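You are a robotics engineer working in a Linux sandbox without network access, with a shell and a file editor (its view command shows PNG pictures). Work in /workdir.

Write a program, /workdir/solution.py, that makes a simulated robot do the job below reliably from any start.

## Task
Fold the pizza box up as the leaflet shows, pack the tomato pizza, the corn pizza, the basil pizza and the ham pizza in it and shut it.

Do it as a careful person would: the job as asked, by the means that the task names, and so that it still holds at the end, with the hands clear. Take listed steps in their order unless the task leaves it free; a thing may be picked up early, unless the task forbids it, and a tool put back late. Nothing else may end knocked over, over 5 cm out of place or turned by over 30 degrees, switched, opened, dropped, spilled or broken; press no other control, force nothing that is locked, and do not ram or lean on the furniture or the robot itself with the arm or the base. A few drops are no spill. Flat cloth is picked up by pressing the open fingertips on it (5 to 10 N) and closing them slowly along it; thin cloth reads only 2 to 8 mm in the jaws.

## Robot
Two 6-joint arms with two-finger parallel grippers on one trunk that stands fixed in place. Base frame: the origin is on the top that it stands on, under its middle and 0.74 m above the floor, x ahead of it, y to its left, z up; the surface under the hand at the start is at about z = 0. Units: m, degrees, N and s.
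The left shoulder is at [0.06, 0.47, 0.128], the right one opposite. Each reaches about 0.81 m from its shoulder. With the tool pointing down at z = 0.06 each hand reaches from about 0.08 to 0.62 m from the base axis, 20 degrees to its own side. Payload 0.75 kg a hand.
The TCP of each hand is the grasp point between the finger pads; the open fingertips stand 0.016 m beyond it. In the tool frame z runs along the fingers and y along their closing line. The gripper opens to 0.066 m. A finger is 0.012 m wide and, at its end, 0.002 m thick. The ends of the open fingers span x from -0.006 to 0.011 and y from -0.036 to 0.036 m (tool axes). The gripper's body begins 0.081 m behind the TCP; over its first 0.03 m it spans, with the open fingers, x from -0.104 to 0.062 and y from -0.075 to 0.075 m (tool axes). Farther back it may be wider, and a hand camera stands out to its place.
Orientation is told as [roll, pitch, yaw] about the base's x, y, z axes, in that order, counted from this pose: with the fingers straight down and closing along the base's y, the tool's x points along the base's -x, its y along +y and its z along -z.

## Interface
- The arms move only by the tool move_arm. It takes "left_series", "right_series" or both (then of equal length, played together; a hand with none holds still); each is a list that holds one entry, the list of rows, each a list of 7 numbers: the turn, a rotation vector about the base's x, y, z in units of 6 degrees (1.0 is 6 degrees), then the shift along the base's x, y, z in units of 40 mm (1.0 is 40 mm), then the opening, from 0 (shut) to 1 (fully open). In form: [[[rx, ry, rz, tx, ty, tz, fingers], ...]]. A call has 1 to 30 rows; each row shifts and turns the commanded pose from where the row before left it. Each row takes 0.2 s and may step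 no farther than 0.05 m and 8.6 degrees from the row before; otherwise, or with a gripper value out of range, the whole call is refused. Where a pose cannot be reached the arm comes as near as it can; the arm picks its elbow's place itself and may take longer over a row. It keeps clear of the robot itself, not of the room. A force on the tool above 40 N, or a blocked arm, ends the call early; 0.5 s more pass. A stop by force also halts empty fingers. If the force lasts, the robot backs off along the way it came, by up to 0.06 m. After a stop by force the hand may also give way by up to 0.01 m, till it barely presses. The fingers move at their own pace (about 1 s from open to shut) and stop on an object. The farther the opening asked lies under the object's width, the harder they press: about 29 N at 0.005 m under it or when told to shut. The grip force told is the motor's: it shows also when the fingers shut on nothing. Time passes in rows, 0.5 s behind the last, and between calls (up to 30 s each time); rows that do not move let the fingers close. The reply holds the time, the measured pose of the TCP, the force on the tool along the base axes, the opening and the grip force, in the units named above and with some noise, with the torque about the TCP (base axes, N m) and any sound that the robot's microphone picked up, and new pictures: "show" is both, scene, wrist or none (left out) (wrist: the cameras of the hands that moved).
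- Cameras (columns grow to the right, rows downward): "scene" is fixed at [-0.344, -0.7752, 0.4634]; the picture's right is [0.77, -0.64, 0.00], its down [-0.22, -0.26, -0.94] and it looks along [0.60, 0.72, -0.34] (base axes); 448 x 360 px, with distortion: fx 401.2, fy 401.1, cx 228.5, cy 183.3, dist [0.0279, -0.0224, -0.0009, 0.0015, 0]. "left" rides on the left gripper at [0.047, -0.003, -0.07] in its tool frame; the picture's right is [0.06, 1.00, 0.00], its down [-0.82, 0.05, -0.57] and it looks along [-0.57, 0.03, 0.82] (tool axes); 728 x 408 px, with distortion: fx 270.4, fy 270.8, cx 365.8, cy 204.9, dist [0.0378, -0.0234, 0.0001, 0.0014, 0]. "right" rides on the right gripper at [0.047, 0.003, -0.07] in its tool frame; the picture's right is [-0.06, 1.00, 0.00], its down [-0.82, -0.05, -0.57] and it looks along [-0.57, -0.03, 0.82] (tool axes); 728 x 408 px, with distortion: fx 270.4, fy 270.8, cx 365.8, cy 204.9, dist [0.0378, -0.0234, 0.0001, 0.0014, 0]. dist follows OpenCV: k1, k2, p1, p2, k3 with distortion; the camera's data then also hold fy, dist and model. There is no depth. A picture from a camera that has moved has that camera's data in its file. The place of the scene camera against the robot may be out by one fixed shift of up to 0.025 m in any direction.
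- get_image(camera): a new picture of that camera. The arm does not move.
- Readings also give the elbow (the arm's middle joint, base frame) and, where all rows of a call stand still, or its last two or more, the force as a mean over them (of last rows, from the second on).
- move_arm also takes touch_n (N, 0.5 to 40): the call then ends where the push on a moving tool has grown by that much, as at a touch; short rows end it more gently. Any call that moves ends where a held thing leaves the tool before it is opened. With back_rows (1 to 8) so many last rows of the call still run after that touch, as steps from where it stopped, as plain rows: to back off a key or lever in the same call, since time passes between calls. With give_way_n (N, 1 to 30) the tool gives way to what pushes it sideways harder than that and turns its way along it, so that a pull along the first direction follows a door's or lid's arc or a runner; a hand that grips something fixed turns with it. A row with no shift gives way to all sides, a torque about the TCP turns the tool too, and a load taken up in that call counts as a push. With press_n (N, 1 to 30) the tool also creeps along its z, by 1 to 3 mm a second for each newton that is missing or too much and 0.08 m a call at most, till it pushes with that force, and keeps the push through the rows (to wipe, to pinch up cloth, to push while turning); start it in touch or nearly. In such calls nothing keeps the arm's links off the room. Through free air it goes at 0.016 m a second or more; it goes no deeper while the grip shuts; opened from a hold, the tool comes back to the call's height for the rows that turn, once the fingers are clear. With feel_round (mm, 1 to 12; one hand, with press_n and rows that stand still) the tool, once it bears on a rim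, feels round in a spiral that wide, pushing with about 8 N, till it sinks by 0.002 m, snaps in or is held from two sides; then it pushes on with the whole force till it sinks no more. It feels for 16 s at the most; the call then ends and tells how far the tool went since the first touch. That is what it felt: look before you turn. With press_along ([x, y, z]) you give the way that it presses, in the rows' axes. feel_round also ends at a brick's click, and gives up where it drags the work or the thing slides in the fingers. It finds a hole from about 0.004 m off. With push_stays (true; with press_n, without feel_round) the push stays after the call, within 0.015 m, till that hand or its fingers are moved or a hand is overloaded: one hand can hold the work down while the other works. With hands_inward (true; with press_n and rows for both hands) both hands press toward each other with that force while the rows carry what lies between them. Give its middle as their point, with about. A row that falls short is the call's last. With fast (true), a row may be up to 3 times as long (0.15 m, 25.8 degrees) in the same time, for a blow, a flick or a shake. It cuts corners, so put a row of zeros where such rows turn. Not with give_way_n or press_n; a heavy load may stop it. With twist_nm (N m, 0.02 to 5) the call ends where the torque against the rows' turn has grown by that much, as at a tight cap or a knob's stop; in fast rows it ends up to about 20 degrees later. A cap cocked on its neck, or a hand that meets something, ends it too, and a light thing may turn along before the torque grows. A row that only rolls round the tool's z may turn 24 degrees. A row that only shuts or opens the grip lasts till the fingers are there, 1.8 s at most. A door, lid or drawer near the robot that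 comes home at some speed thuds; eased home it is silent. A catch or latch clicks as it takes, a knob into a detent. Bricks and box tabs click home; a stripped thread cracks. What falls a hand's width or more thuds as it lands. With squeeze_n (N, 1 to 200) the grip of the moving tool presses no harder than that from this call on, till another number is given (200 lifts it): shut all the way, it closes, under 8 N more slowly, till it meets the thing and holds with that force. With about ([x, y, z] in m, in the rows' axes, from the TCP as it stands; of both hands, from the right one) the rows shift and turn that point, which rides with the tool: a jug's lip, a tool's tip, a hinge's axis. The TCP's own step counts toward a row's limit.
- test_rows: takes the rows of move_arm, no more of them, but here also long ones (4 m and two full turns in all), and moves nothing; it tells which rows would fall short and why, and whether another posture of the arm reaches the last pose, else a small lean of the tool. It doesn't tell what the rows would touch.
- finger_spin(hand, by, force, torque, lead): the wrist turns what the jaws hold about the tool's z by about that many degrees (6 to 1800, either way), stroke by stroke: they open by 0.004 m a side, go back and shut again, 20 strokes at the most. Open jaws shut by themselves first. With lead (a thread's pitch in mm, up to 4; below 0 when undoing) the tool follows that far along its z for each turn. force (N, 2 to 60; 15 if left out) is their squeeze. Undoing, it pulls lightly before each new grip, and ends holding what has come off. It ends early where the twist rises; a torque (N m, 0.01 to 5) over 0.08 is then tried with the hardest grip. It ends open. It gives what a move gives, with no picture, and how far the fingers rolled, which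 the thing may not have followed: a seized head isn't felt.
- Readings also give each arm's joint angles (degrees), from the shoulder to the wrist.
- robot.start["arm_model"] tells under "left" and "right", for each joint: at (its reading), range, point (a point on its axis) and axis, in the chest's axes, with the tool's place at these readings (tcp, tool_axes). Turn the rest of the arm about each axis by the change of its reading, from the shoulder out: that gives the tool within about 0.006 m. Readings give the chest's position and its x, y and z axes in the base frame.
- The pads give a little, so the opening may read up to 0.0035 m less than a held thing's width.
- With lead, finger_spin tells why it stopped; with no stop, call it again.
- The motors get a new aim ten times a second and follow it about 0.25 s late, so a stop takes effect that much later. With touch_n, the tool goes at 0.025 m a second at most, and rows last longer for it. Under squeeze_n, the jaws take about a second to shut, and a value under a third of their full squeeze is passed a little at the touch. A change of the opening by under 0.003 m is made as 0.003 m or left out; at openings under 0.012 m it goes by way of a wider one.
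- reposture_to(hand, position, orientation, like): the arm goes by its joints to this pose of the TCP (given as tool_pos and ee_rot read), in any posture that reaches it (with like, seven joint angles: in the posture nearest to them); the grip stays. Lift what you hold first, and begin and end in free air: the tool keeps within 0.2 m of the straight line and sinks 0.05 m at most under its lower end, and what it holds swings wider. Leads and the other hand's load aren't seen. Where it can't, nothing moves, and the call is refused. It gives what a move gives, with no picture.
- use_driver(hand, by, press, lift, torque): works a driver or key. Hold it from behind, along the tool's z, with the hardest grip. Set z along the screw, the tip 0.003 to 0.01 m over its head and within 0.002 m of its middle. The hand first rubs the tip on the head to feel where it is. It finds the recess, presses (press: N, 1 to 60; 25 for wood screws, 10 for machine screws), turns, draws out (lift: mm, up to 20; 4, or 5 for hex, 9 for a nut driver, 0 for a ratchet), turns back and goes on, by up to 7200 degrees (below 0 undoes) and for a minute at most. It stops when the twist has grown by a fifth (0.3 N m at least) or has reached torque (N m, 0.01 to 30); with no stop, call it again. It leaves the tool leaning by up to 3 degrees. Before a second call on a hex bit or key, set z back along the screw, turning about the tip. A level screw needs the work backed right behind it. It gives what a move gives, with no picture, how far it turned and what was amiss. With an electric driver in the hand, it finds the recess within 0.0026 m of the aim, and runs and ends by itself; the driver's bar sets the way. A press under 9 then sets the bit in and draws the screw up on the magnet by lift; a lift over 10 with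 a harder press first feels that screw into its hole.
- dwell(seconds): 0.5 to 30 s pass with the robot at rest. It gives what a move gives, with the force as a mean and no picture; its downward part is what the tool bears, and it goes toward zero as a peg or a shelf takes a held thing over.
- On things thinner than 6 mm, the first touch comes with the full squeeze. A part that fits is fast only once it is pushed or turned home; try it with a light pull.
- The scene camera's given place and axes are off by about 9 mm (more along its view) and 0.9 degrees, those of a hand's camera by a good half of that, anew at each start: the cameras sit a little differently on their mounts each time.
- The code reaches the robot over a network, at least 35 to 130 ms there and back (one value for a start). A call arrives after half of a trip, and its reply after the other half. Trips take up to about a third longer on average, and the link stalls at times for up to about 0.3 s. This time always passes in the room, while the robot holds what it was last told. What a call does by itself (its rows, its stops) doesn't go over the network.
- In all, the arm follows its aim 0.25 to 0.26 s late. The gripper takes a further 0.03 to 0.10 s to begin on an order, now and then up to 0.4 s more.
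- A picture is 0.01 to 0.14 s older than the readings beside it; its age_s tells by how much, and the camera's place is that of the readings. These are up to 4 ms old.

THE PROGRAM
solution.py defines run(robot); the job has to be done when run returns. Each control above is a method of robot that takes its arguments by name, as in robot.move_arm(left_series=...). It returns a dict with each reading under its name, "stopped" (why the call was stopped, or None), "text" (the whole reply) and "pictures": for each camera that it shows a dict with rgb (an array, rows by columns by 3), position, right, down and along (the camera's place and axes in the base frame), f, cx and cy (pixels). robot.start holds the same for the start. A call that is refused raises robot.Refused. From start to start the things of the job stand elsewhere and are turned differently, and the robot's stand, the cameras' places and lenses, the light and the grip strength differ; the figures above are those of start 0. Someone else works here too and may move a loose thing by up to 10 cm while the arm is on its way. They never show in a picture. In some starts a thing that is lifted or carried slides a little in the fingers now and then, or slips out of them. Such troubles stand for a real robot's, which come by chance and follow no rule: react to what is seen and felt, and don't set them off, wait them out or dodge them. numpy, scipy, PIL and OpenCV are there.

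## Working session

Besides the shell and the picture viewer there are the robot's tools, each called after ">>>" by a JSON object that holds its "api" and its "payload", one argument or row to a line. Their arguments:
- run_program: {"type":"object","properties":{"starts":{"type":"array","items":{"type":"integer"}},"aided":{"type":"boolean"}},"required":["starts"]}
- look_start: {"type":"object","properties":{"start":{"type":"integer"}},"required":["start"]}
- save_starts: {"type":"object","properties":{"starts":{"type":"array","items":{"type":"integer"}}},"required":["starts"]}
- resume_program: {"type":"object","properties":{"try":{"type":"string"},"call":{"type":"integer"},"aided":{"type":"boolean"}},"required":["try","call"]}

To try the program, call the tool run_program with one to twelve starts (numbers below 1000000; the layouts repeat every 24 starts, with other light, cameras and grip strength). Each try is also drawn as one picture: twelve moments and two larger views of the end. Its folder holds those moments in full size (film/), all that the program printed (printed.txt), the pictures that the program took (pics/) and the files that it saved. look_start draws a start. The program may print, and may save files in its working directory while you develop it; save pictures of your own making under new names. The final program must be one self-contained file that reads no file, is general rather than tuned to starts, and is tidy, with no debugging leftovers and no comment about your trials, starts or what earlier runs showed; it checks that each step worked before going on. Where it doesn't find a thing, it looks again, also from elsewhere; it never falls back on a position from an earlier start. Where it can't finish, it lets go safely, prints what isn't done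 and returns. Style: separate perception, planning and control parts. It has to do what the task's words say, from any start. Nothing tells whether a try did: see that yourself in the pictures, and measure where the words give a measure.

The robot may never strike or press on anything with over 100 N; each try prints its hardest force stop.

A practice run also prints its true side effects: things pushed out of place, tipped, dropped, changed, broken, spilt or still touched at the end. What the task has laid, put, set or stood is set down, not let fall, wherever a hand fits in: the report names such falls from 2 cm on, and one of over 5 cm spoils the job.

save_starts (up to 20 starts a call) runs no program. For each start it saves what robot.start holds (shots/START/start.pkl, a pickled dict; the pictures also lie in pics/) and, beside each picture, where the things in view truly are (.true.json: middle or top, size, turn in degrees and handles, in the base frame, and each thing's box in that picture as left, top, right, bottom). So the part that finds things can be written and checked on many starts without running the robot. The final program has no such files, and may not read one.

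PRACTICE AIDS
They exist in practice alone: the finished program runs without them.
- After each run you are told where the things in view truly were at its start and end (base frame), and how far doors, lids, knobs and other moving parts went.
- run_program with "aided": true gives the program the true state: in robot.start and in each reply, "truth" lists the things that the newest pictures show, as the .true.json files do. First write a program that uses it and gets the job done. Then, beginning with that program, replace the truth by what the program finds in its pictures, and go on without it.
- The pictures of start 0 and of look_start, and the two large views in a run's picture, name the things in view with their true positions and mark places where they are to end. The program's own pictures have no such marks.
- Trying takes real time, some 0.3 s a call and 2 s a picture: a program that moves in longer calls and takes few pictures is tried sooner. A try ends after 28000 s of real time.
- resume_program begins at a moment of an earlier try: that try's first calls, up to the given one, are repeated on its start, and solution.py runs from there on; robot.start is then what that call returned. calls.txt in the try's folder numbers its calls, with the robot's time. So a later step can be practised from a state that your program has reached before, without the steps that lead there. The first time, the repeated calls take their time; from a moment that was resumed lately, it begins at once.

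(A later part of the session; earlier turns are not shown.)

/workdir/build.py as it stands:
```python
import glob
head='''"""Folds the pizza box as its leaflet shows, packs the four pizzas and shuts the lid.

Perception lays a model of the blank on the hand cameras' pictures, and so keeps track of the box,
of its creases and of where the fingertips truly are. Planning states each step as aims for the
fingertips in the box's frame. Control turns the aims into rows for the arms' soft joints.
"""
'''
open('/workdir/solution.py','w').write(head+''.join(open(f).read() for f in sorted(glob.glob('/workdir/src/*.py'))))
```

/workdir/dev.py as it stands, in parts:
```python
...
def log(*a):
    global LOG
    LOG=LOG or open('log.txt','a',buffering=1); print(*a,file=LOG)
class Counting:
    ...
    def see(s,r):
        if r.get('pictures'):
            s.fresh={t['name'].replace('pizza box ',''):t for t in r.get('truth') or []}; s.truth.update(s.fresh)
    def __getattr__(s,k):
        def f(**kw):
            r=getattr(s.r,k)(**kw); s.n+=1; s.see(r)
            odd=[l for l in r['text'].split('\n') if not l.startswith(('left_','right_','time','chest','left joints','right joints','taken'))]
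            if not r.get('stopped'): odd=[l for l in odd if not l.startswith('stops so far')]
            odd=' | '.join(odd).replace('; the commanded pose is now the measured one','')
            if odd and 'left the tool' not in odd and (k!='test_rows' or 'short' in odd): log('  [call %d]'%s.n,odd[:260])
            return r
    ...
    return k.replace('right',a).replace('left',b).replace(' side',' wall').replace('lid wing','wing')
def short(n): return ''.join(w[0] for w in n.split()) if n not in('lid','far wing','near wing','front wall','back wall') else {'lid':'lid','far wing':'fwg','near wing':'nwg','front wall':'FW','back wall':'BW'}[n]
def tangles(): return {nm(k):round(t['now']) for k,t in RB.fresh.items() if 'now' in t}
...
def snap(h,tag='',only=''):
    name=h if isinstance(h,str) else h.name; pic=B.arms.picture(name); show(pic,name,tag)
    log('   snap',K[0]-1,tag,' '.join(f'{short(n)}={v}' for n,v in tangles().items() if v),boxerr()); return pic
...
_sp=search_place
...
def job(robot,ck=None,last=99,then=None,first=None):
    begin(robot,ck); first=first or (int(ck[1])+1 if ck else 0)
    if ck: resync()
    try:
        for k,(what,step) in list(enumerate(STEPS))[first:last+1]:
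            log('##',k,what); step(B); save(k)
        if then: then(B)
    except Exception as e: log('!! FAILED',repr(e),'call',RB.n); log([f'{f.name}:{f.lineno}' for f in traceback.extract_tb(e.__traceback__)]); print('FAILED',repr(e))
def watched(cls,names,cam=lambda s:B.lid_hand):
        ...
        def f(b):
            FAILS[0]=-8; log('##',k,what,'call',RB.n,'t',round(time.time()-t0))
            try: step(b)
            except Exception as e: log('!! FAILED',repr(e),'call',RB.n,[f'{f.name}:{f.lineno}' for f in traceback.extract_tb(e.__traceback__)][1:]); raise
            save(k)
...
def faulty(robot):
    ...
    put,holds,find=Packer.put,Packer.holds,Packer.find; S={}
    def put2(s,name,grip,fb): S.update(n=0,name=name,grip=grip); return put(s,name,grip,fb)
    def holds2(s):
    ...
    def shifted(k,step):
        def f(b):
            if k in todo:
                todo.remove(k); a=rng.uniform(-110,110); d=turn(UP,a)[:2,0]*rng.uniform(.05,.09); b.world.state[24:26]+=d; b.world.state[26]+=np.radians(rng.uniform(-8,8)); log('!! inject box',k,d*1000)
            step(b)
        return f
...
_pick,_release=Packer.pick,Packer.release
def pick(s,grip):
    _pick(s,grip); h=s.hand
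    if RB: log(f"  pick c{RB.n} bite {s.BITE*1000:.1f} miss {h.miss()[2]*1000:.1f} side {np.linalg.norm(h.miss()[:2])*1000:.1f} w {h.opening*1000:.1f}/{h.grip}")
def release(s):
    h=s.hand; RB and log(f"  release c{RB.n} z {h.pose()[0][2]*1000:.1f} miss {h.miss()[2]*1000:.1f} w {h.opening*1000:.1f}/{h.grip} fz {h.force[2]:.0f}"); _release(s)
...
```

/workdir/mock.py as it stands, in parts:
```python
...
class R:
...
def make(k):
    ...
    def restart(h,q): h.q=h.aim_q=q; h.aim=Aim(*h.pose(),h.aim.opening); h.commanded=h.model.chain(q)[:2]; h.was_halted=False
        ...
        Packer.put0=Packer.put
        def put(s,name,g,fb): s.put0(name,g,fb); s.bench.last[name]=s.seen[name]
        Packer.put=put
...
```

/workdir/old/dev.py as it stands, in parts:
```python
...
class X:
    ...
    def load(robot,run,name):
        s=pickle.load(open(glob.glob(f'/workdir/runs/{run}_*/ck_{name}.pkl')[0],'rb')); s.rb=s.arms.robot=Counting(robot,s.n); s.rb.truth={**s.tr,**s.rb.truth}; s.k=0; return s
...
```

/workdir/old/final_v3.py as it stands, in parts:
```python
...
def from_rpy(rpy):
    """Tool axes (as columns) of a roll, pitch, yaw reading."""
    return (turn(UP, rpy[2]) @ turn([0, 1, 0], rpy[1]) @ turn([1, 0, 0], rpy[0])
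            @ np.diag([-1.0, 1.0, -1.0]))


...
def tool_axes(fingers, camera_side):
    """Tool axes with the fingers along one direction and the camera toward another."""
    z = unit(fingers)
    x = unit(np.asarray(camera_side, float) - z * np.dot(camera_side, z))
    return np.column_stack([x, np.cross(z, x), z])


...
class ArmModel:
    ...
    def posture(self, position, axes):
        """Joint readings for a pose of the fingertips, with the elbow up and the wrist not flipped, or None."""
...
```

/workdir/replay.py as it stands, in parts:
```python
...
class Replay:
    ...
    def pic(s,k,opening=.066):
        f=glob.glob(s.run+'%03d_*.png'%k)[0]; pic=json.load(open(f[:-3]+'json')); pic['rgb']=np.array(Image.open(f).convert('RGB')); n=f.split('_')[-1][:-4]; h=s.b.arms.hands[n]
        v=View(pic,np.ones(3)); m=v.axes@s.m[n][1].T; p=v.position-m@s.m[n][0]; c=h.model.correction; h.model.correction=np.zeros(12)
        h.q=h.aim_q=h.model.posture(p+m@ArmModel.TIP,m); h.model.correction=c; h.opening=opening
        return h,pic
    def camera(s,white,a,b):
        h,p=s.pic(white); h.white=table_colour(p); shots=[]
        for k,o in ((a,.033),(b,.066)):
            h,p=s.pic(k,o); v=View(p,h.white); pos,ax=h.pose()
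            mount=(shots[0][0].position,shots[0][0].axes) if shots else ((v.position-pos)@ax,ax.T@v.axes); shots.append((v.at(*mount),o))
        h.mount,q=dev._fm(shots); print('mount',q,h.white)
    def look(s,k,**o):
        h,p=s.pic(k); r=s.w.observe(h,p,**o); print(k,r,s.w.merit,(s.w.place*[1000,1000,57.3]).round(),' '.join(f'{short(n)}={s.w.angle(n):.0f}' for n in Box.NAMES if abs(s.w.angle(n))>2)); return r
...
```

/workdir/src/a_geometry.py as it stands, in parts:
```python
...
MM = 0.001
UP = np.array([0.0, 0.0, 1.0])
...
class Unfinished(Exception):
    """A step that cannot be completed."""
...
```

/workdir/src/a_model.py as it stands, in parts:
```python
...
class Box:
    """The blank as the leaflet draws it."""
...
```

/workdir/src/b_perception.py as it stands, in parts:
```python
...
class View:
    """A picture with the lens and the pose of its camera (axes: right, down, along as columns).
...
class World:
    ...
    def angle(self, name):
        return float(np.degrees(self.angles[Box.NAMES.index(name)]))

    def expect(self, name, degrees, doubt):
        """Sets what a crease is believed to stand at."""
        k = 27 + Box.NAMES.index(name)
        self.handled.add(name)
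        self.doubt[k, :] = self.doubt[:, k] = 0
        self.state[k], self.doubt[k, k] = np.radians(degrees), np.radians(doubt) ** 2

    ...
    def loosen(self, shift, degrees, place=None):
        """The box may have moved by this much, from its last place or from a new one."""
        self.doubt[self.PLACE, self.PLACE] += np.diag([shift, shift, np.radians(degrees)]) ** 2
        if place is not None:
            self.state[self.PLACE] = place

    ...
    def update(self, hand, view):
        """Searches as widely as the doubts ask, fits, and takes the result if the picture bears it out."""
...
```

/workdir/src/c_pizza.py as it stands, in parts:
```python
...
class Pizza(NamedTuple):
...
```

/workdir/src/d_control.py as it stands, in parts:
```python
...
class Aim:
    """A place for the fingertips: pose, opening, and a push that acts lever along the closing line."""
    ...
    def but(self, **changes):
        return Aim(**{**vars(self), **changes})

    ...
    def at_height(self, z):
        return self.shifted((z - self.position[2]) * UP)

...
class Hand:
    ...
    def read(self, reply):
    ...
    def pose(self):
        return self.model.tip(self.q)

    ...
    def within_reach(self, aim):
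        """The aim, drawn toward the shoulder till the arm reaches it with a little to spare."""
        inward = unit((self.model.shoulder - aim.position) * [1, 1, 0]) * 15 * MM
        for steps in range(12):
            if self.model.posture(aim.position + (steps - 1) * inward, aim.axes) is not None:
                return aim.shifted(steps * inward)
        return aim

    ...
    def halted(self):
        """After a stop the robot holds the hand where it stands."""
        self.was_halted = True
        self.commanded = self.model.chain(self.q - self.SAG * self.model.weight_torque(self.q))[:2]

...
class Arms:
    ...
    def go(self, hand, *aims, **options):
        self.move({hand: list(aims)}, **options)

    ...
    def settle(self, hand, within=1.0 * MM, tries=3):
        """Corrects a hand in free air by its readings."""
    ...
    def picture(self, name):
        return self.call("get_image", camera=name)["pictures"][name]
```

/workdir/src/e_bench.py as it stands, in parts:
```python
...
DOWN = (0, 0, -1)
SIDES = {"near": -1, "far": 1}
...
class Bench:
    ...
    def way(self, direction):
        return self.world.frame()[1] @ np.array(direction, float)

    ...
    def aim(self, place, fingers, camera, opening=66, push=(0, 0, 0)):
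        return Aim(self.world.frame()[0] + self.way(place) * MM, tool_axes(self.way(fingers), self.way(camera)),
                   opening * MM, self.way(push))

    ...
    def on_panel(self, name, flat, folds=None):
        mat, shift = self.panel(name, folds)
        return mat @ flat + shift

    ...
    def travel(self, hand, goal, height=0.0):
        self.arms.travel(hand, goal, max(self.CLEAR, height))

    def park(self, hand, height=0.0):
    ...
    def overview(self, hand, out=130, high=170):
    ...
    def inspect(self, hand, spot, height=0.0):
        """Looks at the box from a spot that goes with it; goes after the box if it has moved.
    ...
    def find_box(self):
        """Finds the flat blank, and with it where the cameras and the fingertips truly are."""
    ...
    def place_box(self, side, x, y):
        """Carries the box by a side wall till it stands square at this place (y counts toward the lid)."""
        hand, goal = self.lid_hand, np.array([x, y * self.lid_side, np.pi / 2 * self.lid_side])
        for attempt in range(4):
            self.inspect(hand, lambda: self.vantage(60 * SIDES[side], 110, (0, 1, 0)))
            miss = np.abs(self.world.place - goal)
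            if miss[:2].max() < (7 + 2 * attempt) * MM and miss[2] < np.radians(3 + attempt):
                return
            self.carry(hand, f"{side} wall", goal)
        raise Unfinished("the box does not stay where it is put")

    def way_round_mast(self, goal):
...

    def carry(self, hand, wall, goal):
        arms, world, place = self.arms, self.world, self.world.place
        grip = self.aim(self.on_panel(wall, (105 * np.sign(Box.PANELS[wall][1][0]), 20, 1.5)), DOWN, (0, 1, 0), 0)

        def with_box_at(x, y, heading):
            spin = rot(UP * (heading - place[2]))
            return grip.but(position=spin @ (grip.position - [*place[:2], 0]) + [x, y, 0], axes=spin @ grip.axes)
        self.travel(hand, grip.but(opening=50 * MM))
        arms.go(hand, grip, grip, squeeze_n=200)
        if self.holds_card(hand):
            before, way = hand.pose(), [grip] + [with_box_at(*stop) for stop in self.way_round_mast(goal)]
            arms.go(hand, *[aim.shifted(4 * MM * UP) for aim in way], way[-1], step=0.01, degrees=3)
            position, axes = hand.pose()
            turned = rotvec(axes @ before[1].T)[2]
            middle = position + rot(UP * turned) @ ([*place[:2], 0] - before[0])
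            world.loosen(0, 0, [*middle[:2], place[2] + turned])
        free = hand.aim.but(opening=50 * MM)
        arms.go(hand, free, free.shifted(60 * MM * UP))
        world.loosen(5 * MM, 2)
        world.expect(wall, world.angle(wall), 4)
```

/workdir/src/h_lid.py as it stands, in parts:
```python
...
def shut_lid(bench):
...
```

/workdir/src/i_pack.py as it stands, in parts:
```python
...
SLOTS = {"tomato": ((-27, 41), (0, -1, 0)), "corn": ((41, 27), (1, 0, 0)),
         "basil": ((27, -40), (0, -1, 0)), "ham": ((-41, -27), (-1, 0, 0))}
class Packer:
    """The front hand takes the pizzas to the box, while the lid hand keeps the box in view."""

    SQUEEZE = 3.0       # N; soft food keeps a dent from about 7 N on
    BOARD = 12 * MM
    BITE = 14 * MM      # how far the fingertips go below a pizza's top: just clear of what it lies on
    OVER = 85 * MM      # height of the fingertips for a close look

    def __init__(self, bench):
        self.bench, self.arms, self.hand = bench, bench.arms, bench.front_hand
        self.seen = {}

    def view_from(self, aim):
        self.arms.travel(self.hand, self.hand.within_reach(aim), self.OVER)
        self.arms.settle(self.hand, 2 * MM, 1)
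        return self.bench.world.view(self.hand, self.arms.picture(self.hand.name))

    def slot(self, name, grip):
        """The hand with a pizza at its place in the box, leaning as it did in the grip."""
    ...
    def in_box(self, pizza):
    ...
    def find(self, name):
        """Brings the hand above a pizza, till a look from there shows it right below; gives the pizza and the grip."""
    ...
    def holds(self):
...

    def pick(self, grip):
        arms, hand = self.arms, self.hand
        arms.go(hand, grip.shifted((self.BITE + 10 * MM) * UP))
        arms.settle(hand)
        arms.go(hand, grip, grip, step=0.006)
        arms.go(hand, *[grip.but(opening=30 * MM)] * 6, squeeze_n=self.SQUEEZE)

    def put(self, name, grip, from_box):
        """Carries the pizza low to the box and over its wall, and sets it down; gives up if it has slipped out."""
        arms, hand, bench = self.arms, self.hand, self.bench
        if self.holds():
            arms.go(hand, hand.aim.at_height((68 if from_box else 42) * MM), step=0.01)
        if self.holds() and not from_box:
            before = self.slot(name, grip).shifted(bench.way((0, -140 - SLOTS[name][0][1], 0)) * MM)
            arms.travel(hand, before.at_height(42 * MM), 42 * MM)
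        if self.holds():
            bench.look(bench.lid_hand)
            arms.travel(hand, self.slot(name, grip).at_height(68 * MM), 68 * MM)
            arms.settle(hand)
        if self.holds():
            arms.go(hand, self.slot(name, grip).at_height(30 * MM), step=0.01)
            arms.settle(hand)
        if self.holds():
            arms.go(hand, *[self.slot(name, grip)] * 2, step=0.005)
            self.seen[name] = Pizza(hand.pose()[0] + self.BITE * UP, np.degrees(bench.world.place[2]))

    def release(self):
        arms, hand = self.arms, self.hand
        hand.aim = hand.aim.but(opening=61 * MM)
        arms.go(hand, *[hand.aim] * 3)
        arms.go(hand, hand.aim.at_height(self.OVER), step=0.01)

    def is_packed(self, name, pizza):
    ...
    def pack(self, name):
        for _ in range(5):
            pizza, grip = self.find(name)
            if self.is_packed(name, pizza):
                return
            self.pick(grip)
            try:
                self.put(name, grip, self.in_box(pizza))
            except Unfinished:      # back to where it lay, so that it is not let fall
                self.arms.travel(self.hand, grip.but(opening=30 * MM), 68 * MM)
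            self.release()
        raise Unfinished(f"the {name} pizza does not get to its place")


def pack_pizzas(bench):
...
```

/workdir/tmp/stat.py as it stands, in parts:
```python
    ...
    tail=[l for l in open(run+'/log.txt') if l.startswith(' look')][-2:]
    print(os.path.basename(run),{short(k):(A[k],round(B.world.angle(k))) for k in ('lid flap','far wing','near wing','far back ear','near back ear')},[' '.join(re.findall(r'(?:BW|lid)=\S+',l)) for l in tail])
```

```bash
cd /workdir && mkdir -p old/src_v3 && cp src/*.py old/src_v3/ && python3 - <<'EOF'
s=open('src/e_bench.py').read()
s=s.replace('''            self.carry(hand, f"{side} wall", goal)
        raise Unfinished("the box does not stay where it is put")
''','''            wall = f"{side} wall"
            self.carry(hand, self.aim(self.on_panel(wall, (105 * SIDES[side], 20, 1.5)), DOWN, (0, 1, 0), 0), goal)
            self.world.expect(wall, self.world.angle(wall), 4)
        raise Unfinished("the box does not stay where it is put")

    def fetch_box(self):
        """Should the folded box have been moved from between the hands, brings it back by its front wall."""
        hand, goal = self.front_hand, np.array([0.195, 0.025 * self.lid_side, np.pi / 2 * self.lid_side])
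        for _ in range(4):
            miss = self.world.place - goal
            if np.linalg.norm(miss[:2]) < 27 * MM and abs(miss[2]) < np.radians(15):
                return
            self.inspect(hand, lambda: self.overview(hand, 130, 130))
            self.carry(hand, self.aim((20, -87.5, 36), DOWN, (-1, 0, 0), 0), goal)
            self.inspect(hand, lambda: self.overview(hand, 130, 130))
        raise Unfinished("the box does not stay between the hands")
''')
s=s.replace('''    def carry(self, hand, wall, goal):
        arms, world, place = self.arms, self.world, self.world.place
        grip = self.aim(self.on_panel(wall, (105 * np.sign(Box.PANELS[wall][1][0]), 20, 1.5)), DOWN, (0, 1, 0), 0)
''','''    def carry(self, hand, grip, goal):
        arms, world, place = self.arms, self.world, self.world.place
''')
s=s.replace('''        world.loosen(5 * MM, 2)
        world.expect(wall, world.angle(wall), 4)
''','''        world.loosen(5 * MM, 2)
''')
open('src/e_bench.py','w').write(s)

s=open('src/i_pack.py').read()
a=s.index('    def pick(self'); b=s.index('    def release(')
s=s[:a]+'''    def pick(self, grip):
        """Grips the pizza, higher up if a finger meets something on its way down; tells how much higher."""
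        arms, hand = self.arms, self.hand
        arms.go(hand, grip.shifted((self.BITE + 10 * MM) * UP))
        arms.settle(hand)
        arms.go(hand, grip, grip, step=0.006)
        higher = hand.miss()[2] + 3 * MM if hand.miss()[2] > 4 * MM else 0
        arms.go(hand, *[grip.shifted(higher * UP).but(opening=30 * MM)] * 6, squeeze_n=self.SQUEEZE)
        return higher

    def put(self, name, grip, higher, from_box):
        """Carries the pizza low to the box and over its wall, and sets it down; gives up if it has slipped out."""
        arms, hand, bench = self.arms, self.hand, self.bench
        low, high = self.LOW + higher, self.HIGH + higher
        if self.holds():
            arms.go(hand, hand.aim.at_height(high if from_box else low), step=0.01)
        if self.holds() and not from_box:
            before = self.slot(name, grip).shifted(bench.way((0, -140 - SLOTS[name][0][1], 0)) * MM)
            arms.travel(hand, before.at_height(low), low)
        if self.holds():
            bench.look(bench.lid_hand)
            arms.travel(hand, self.slot(name, grip).at_height(high), high)
            arms.settle(hand)
        if self.holds():
            arms.go(hand, self.slot(name, grip).at_height(30 * MM + higher), step=0.01)
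            arms.settle(hand)
        if self.holds():
            arms.go(hand, *[self.slot(name, grip).shifted(higher * UP)] * 2, step=0.005)
            self.seen[name] = Pizza(hand.pose()[0] + (self.BITE - higher) * UP, np.degrees(bench.world.place[2]))

'''+s[b:]
s=s.replace('''    OVER = 85 * MM      # height of the fingertips for a close look
''','''    OVER = 85 * MM      # height of the fingertips for a close look
    LOW = 42 * MM       # and as they carry a pizza over the other pizzas
    HIGH = 68 * MM      # and over the box's wall
''')
s=s.replace('''            pizza, grip = self.find(name)
            if self.is_packed(name, pizza):
                return
            self.pick(grip)
            try:
                self.put(name, grip, self.in_box(pizza))
            except Unfinished:      # back to where it lay, so that it is not let fall
                self.arms.travel(self.hand, grip.but(opening=30 * MM), 68 * MM)
''','''            self.bench.fetch_box()
            pizza, grip = self.find(name)
            if self.is_packed(name, pizza):
                return
            higher = self.pick(grip)
            try:
                self.put(name, grip, higher, self.in_box(pizza))
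            except Unfinished:      # back to where it lay, so that it is not let fall
                self.arms.travel(self.hand, grip.shifted(higher * UP).but(opening=30 * MM), self.HIGH + higher)
''')
open('src/i_pack.py','w').write(s)
s=open('dev.py').read()
s=s.replace("def put2(s,name,grip,fb): S.update(n=0,name=name,grip=grip); return put(s,name,grip,fb)","def put2(s,name,grip,*a): S.update(n=0,name=name,grip=grip); return put(s,name,grip,*a)")
s=s.replace("    _pick(s,grip); h=s.hand\n","    r=_pick(s,grip); h=s.hand\n").replace("w {h.opening*1000:.1f}/{h.grip}\")\ndef release","w {h.opening*1000:.1f}/{h.grip} higher {r*1000:.1f}\")\n    return r\ndef release")
open('dev.py','w').write(s)
s=open('mock.py').read().replace("def put(s,name,g,fb): s.put0(name,g,fb)","def put(s,name,*a): s.put0(name,*a)"); open('mock.py','w').write(s)
EOF
python3 - <<'EOF'
import sys; sys.path.insert(0,'/workdir')
from dev import *
print({s:np.sign(Box.PANELS[s+' wall'][1][0]) for s in SIDES},SIDES)
EOF
ls runs/109_start209/pics | grep png | sed -n 4,22p | tr '\n' ' '; ls shots | grep 209; tail -12 replay.py | cut -c1-200; grep -n "def halted" -A8 src/d_control.py; grep -n "def place" -B1 -A3 src/b_perception.py
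```

```text
{'near': np.float64(-1.0), 'far': np.float64(1.0)} {'near': -1, 'far': 1}
002_left.png 004_right.png 008_left.png 010_left.png 013_left.png 015_left.png 018_left.png 020_left.png 026_right.png 028_right.png 030_right.png 033_right.png 036_right.png 040_left.png 059_left.png 073_left.png 090_left.png 113_left.png 135_left.png             h,p=s.pic(k,o); v=View(p,h.white); pos,ax=h.pose()
            mount=(shots[0][0].position,shots[0][0].axes) if shots else ((v.position-pos)@ax,ax.T@v.axes); shots.append((v.at(*mount),o))
        h.mount,q=dev._fm(shots); print('mount',q,h.white)
    def look(s,k,**o):
        h,p=s.pic(k); r=s.w.observe(h,p,**o); print(k,r,s.w.merit,(s.w.place*[1000,1000,57.3]).round(),' '.join(f'{short(n)}={s.w.angle(n):.0f}' for n in Box.NAMES if abs(s.w.angle(n))>2)); return r
    def draw(s,w,k):
        h,pic=s.pic(k); h2=w.hands[h.name]; h2.q=h.q; v=w.view(h2,pic); a=np.ascontiguousarray(pic['rgb'][...,::-1]).copy(); a[v.marks>0]=a[v.marks>0]*.8+[0,30,50]; a[v.marks<0]=a[v.marks<0]*.8+[50,20
        panel,_,px,nrm,shift=matched_edges(v,w.frame(),w.angles,3); poses=panel_poses(w.angles,w.frame())
        for i,p in enumerate(px):
            c=(0,255,0) if abs(shift[i])<1.5 else (0,0,255) if len(belied(v,poses,panel[i:i+1],px[i:i+1],nrm[i:i+1])) else (0,255,255)
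            cv2.circle(a,tuple(np.round(p).astype(int)),1,c,-1)
        return a[::-1,::-1].copy()
91:    def halted(self):
92-        """After a stop the robot holds the hand where it stands."""
93-        self.was_halted = True
94-        self.commanded = self.model.chain(self.q - self.SAG * self.model.weight_torque(self.q))[:2]
95-
96-    def learn(self, share=1.0):
97-        """Puts what the joints miss into the feed-forward; a joint that has to turn back takes up its play."""
98-        miss = self.aim_q - self.q
99-        self.bias = np.clip(self.bias + share * miss, -self.MOST_BIAS, self.MOST_BIAS)
260-    @property
261:    def place(self):
262-        return self.state[self.PLACE].copy()
263-
264-    @property
```

>>> {"api": "save_starts", "payload": {
  "starts": [209]
}}

```text
shots/209: start.pkl, pics/000_scene.true.json, pics/000_right.true.json, pics/000_left.true.json
```

```bash
cd /workdir && cat > exp_fetch.py <<'EOF'
import sys; sys.path.insert(0,'/workdir')
import dev,pickle,traceback; from dev import *
def trial(robot,shifts,block=True):
    B=dev.B=pickle.load(open('/workdir/tmp/b209.pkl','rb')); RB=dev.RB=B.arms.robot=Counting(robot,710); A=B.arms; dev.FAILS[0]=-20
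    for h in A.hands.values(): h.read(robot.start); h.aim_q=h.q; h.halted(); h.aim=Aim(*h.pose(),.066)
    for n in Box.NAMES[1:]: B.world.expect(n,89.5,1)
    for n,v in (('lid',6),('back wall',37),('lid flap',81)): B.world.expect(n,v,4)
    A.picture('left'); b=RB.fresh['pizza box']; B.world.loosen(.003,1,[*b['centre'][:2],(np.radians(b['yaw']+90)+np.pi)%(2*np.pi)-np.pi])
    F=B.front_hand; B.look(B.lid_hand); B.inspect(F,lambda:B.overview(F,130,130))
    try:
        for k,(dx,dy,da) in enumerate(shifts):
            was=B.world.place; B.carry(F,B.aim((20,-87.5,36),DOWN,(-1,0,0),0),np.array([.195+dx,.025+dy,np.radians(90+da)])); dev.log('!! moved',dx,dy,da); B.park(F)
            if k<len(shifts)-1: B.fetch_box(); dev.log('fetched',B.world.place*[1000,1000,57.3]); snap('scene','fetched')
        B.world.state[24:27]=was
        if block:
            pick=Packer.pick; S=[1]
            def pick2(s,grip):
                if S: S.pop(); return pick(s,grip.shifted(-.012*UP))
                return pick(s,grip)
            Packer.pick=pick2
        P=Packer(B); P.pack('ham'); dev.log('## packed'); pack_pizzas(B); dev.log('## shut'); shut_lid(B); snap('scene','end')
    except Exception as e: dev.log('!! FAILED',repr(e),[f'{f.name}:{f.lineno}' for f in traceback.extract_tb(e.__traceback__)]); print('FAILED',repr(e))
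EOF
cat > solution.py <<'EOF'
import sys; sys.path.insert(0,'/workdir')
import exp_fetch
def run(robot): exp_fetch.trial(robot,[(0.07,0.06,15),(-0.02,0.095,-8)])
EOF
```

```text
(no output)
```

```bash
cd /workdir && cat > tmp/mk209.py <<'EOF'
import sys,os; sys.path.insert(0,'/workdir')
from replay import *
s=Replay('109_start209'); b=s.b
s.camera(2,8,10); s.camera(4,26,28)
views=[View(s.pic(k)[1],s.pic(k)[0].white) for k in (2,4)]
place=max((dev._sp(v,[0.2,0.08,np.pi/2],s.w.angles,.12,42) for v in views),key=lambda f:f[1])[0]
s.w.loosen(.03,8,place); b.lid_side=1.0; b.lid_hand,b.front_hand=list(b.arms.hands.values())
for k in (13,15,18,20,30,33,36): s.look(k)
b.arms.robot=None; pickle.dump(b,open('/workdir/tmp/b209.pkl','wb'))
EOF
python3 tmp/mk209.py
```

```text
mount 1.0 [161. 165. 158.]
mount 0.9603174603174603 [155. 153. 141.]
13 True 121 [159. 120.  84.] 
15 True 134 [160. 122.  85.] 
18 True 113 [156. 123.  81.] 
20 True 120 [157. 125.  82.] 
30 True 144 [159. 127.  82.] 
33 True 153 [158. 128.  81.] 
36 True 170 [158. 128.  81.] 
```

>>> {"api": "resume_program", "payload": {
  "try": "109_start209",
  "call": 710,
  "aided": true
}}

```text
start 209: the program ran to its end; ended at 1639 s after 53 calls; force stops 1, the hardest at 40 N; side effects: none; picture: runs/121_start209/film.png
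truly, at the start (base frame, m): pizza box middle [0.158, 0.129, 0.002], turned -9.0 degrees; tomato pizza middle [0.147, -0.221, 0.021], turned -63.0 degrees; corn pizza middle [0.185, -0.307, 0.021], turned 20.0 degrees; basil pizza middle [0.28, -0.265, 0.021], turned 116.0 degrees; ham pizza middle [0.243, -0.179, 0.021], turned -159.0 degrees; pizza box right front ear middle [0.251, -0.004, 0.002], turned to -0.0 degrees (shut 90.0, open 0.0); pizza box right side middle [0.269, 0.112, 0.002], turned to 0.0 degrees (shut 90.0, open 0.0); leaflet middle [0.436, 0.24, 0.133], turned -92.0 degrees; pizza box right back ear middle [0.286, 0.227, 0.002], turned to 0.0 degrees (shut 90.0, open 0.0); pizza box front wall middle [0.141, 0.013, 0.002], turned to -0.0 degrees (shut 90.0, open 0.0); pizza box wall top middle [0.136, -0.015, 0.002], turned to -0.0 degrees (shut 90.0, open 0.0); pizza box inner wall middle [0.132, -0.042, 0.002], turned to 0.0 degrees (shut 90.0, open 0.0); pizza box back wall middle [0.176, 0.244, 0.002], turned to -0.0 degrees (shut 90.0, open 0.0); wooden serving board middle [0.214, -0.243, 0.006], turned -66.0 degrees; pizza box right lid wing middle [0.293, 0.343, 0.002], turned to 0.0 degrees (shut 90.0, open 0.0); pizza box left side middle [0.048, 0.146, 0.002], turned to 0.0 degrees (shut 90.0, open 0.0)
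truly, at the end (base frame, m): pizza box middle [0.17, 0.122, 0.002], turned -8.0 degrees; tomato pizza middle [0.145, 0.165, 0.012], turned -8.0 degrees; pizza box inside top [0.17, 0.124, 0.003], turned -8.0 degrees; corn pizza middle [0.216, 0.144, 0.012], turned -8.0 degrees; basil pizza middle [0.19, 0.08, 0.012], turned 172.0 degrees; ham pizza middle [0.121, 0.106, 0.012], turned 171.0 degrees; pizza box left side middle [0.084, 0.135, 0.027], turned to 89.4 degrees (shut 90.0, open 0.0); pizza box wall top middle [0.157, 0.034, 0.052], turned to 80.8 degrees (shut 90.0, open 0.0); pizza box left front ear middle [0.1, 0.043, 0.027], turned to 89.6 degrees (shut 90.0, open 0.0); pizza box inner wall middle [0.158, 0.038, 0.028], turned to 98.2 degrees (shut 90.0, open 0.0); pizza box front wall middle [0.157, 0.031, 0.027], turned to 89.5 degrees (shut 90.0, open 0.0); pizza box lid flap middle [0.205, 0.361, 0.171], turned to 81.9 degrees (shut 90.0, open 0.0); pizza box left back ear middle [0.125, 0.219, 0.027], turned to 88.5 degrees (shut 90.0, open 0.0); pizza box right side middle [0.256, 0.11, 0.027], turned to 89.2 degrees (shut 90.0, open 0.0); pizza box lid middle [0.198, 0.313, 0.093], turned to 6.9 degrees (shut 90.0, open 0.0); pizza box back wall middle [0.186, 0.232, 0.017], turned to 37.9 degrees (shut 90.0, open 0.0)
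truly, parts that move: pizza box right front ear turns from 90 (shut) to 0 (open) degrees: -0 at the start, -25.8 to 153.7 on the way, 89.6 at the end; pizza box right side turns from 90 (shut) to 0 (open) degrees: 0 at the start, -0.1 to 147.2 on the way, 89.2 at the end; pizza box right back ear turns from 90 (shut) to 0 (open) degrees: 0 at the start, -26.2 to 153.1 on the way, 90 at the end; pizza box front wall turns from 90 (shut) to 0 (open) degrees: -0 at the start, -0.2 to 90.7 on the way, 89.5 at the end; pizza box wall top turns from 90 (shut) to 0 (open) degrees: -0 at the start, -0.7 to 93.1 on the way, 80.8 at the end; pizza box inner wall turns from 90 (shut) to 0 (open) degrees: 0 at the start, -0.1 to 138.7 on the way, 98.2 at the end; pizza box back wall turns from 90 (shut) to 0 (open) degrees: -0 at the start, -1 to 41.5 on the way, 37.9 at the end; pizza box right lid wing turns from 90 (shut) to 0 (open) degrees: 0 at the start, 0 to 152.4 on the way, 89.5 at the end
FAILED Unfinished('the right hand cannot reach [0.1 0.1 0.1]')
```

```bash
cd /workdir && cp old/final_v3.py solution.py; cut -c1-220 runs/121_start209/log.txt
```

```text
 look 0 c712 L  [193  23] 0 err [2 5 0] -0 FW=89 wt=89 iw=90 lid=10/8 lf=81 nwg=89 fw=90 ffe=90 fwg=89 
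 look 1 c716 F  [195  24] 1 err [0 4 0] -1 FW=89 wt=89 iw=90 lid=10/8 lf=81 nw=90 nwg=90 fw=89 ffe=90 fwg=90 
!! moved 0.07 0.06 15
 look 2 c723 F  [263  85] 15 err [-1  3  0] -0 FW=89 wt=89/87 iw=90/92 lid=10/7 lf=81 nw=90 nwg=90 fw=89 ffe=90 fwg=90 
 look 3 c729 F  [194  25] 0 err [0 2 0] -1 FW=89 wt=89/84 iw=90/95 lid=10/7 lf=81 nw=90 nwg=90 fw=89 ffe=90 fwg=90 
fetched [194.4  24.5  89.5]
   snap 4 fetched lf=82 wt=84 FW=89 iw=95 lid=7 nwg=90 fwg=90 nw=89 fw=89 err [0 2 0] -1
!! moved -0.02 0.095 -8
 pizza 5 c742 ham at [  48. -208.   24.] score 3.27 err [-2. -4. -5.] 0 tilt 0
  pick c749 bite 14.0 miss 0.9 side 0.7 w 47.7/5.0 higher 10.0
 look 6 c752 L  [171 125] -9 err [ 0 -3  0] 1 FW=89 wt=90/81 iw=90/98 BW=38 lid=12/7 lf=81 nwg=89 fbe=89 fwg=90 
  release c761 z 15.9 miss -1.1 w 47.3/4.3 fz 0
!! FAILED Unfinished('the right hand cannot reach [0.1 0.1 0.1]') ['trial:21', 'pack:142', 'fetch_box:227', 'inspect:118', 'look_from:101', 'travel:64', 'travel:231', 'go:205', 'move:189', 'rows:114']
```

```bash
cd /workdir && grep -n "def within_reach" -A12 src/d_control.py && python3 - <<'EOF'
s=open('src/e_bench.py').read()
s=s.replace('''                return
            self.inspect(hand, lambda: self.overview(hand, 130, 130))
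            self.carry(''','''                return
            self.arms.go(hand, hand.within_reach(hand.aim.at_height(max(self.CLEAR, hand.aim.position[2]))))
            self.inspect(hand, lambda: self.overview(hand, 130, 130))
            self.carry(''')
open('src/e_bench.py','w').write(s)
EOF
cat > tmp/fetch.py <<'EOF'
import sys; sys.path.insert(0,'/workdir')
from mock import *
for k in (0,3):
  b=make(k); b.step=0; b.find_box(); P=Packer(b); h=b.front_hand; s=b.lid_side; grip=Aim(np.zeros(3),tool_axes(DOWN,(1,0,0)),.066); out=[]
  for dx,dy,da in [(-.024,.1,-9),(0,.1,0),(.07,.07,15),(.1,0,0),(.07,-.07,-10),(0,-.1,0),(-.05,.05,0),(-.05,0,0)]:
    for at in ('ham','basil','park'):
      b.world.state[24:27]=[.195+dx,(.025+dy)*s,np.pi/2*s+np.radians(da)]
      try:
        a=P.slot(at,grip).at_height(.085) if at!='park' else None; q=a and h.model.posture(a.position,a.axes)
        if q is None: b.arms.restart(h,h.model.posture(np.array([.2,-.26*s,.2]),from_rpy([0,20,70*s]))); b.park(h)
        else: b.arms.restart(h,q)
        b.fetch_box(); out.append('ok')
      except Unfinished as e: out.append(f'FAIL{(dx,dy,at)}'+traceback.extract_tb(e.__traceback__)[2].name)
  print(k,s,*out)
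EOF
timeout 100 python3 tmp/fetch.py; timeout 60 python3 mock.py 3 | tail -1; python3 build.py; python3 -c "import solution"; awk 'length>120' solution.py | wc -l; diff old/final_v3.py solution.py | head -120
```

```text
77:    def within_reach(self, aim):
78-        """The aim, drawn toward the shoulder till the arm reaches it with a little to spare."""
79-        inward = unit((self.model.shoulder - aim.position) * [1, 1, 0]) * 15 * MM
80-        for steps in range(12):
81-            if self.model.posture(aim.position + (steps - 1) * inward, aim.axes) is not None:
82-                return aim.shifted(steps * inward)
83-        return aim
84-
85-    def correct(self, correction):
86-        """Takes new corrections of the arm, and restates the aim with them."""
87-        self.model.correction = correction
88-        position, axes = self.model.tip(self.aim_q)
89-        self.aim = self.aim.but(position=position, axes=axes)
0 1.0 ok ok ok ok ok ok ok ok ok ok ok ok ok ok ok ok ok ok ok ok ok ok ok ok
3 1.0 ok ok ok ok ok ok ok ok ok ok ok ok ok ok ok ok ok ok ok ok ok ok ok ok
3 calls 450 rows 4123 pics 68
0
1215c1215,1217
<             self.carry(hand, f"{side} wall", goal)
---
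>             wall = f"{side} wall"
>             self.carry(hand, self.aim(self.on_panel(wall, (105 * SIDES[side], 20, 1.5)), DOWN, (0, 1, 0), 0), goal)
>             self.world.expect(wall, self.world.angle(wall), 4)
1217a1220,1232
>     def fetch_box(self):
>         """Should the folded box have been moved from between the hands, brings it back by its front wall."""
>         hand, goal = self.front_hand, np.array([0.195, 0.025 * self.lid_side, np.pi / 2 * self.lid_side])
>         for _ in range(4):
>             miss = self.world.place - goal
>             if np.linalg.norm(miss[:2]) < 27 * MM and abs(miss[2]) < np.radians(15):
>                 return
>             self.arms.go(hand, hand.within_reach(hand.aim.at_height(max(self.CLEAR, hand.aim.position[2]))))
>             self.inspect(hand, lambda: self.overview(hand, 130, 130))
>             self.carry(hand, self.aim((20, -87.5, 36), DOWN, (-1, 0, 0), 0), goal)
>             self.inspect(hand, lambda: self.overview(hand, 130, 130))
>         raise Unfinished("the box does not stay between the hands")
> 
1227c1242
<     def carry(self, hand, wall, goal):
---
>     def carry(self, hand, grip, goal):
1229d1243
<         grip = self.aim(self.on_panel(wall, (105 * np.sign(Box.PANELS[wall][1][0]), 20, 1.5)), DOWN, (0, 1, 0), 0)
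1246d1259
<         world.expect(wall, world.angle(wall), 4)
1801a1815,1816
>     LOW = 42 * MM       # and as they carry a pizza over the other pizzas
>     HIGH = 68 * MM      # and over the box's wall
1882a1898
>         """Grips the pizza, higher up if a finger meets something on its way down; tells how much higher."""
1887c1903,1905
<         arms.go(hand, *[grip.but(opening=30 * MM)] * 6, squeeze_n=self.SQUEEZE)
---
>         higher = hand.miss()[2] + 3 * MM if hand.miss()[2] > 4 * MM else 0
>         arms.go(hand, *[grip.shifted(higher * UP).but(opening=30 * MM)] * 6, squeeze_n=self.SQUEEZE)
>         return higher
1889c1907
<     def put(self, name, grip, from_box):
---
>     def put(self, name, grip, higher, from_box):
1891a1910
>         low, high = self.LOW + higher, self.HIGH + higher
1893c1912
<             arms.go(hand, hand.aim.at_height((68 if from_box else 42) * MM), step=0.01)
---
>             arms.go(hand, hand.aim.at_height(high if from_box else low), step=0.01)
1896c1915
<             arms.travel(hand, before.at_height(42 * MM), 42 * MM)
---
>             arms.travel(hand, before.at_height(low), low)
1899c1918
<             arms.travel(hand, self.slot(name, grip).at_height(68 * MM), 68 * MM)
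---
>             arms.travel(hand, self.slot(name, grip).at_height(high), high)
1902c1921
<             arms.go(hand, self.slot(name, grip).at_height(30 * MM), step=0.01)
---
>             arms.go(hand, self.slot(name, grip).at_height(30 * MM + higher), step=0.01)
1905,1906c1924,1925
<             arms.go(hand, *[self.slot(name, grip)] * 2, step=0.005)
<             self.seen[name] = Pizza(hand.pose()[0] + self.BITE * UP, np.degrees(bench.world.place[2]))
---
>             arms.go(hand, *[self.slot(name, grip).shifted(higher * UP)] * 2, step=0.005)
>             self.seen[name] = Pizza(hand.pose()[0] + (self.BITE - higher) * UP, np.degrees(bench.world.place[2]))
1919a1939
>             self.bench.fetch_box()
1923c1943
<             self.pick(grip)
---
>             higher = self.pick(grip)
1925c1945
<                 self.put(name, grip, self.in_box(pizza))
---
>                 self.put(name, grip, higher, self.in_box(pizza))
1927c1947
<                 self.arms.travel(self.hand, grip.but(opening=30 * MM), 68 * MM)
---
>                 self.arms.travel(self.hand, grip.shifted(higher * UP).but(opening=30 * MM), self.HIGH + higher)
```

```bash
cd /workdir && cp solution.py old/final_v4.py
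```

```text
(no output)
```

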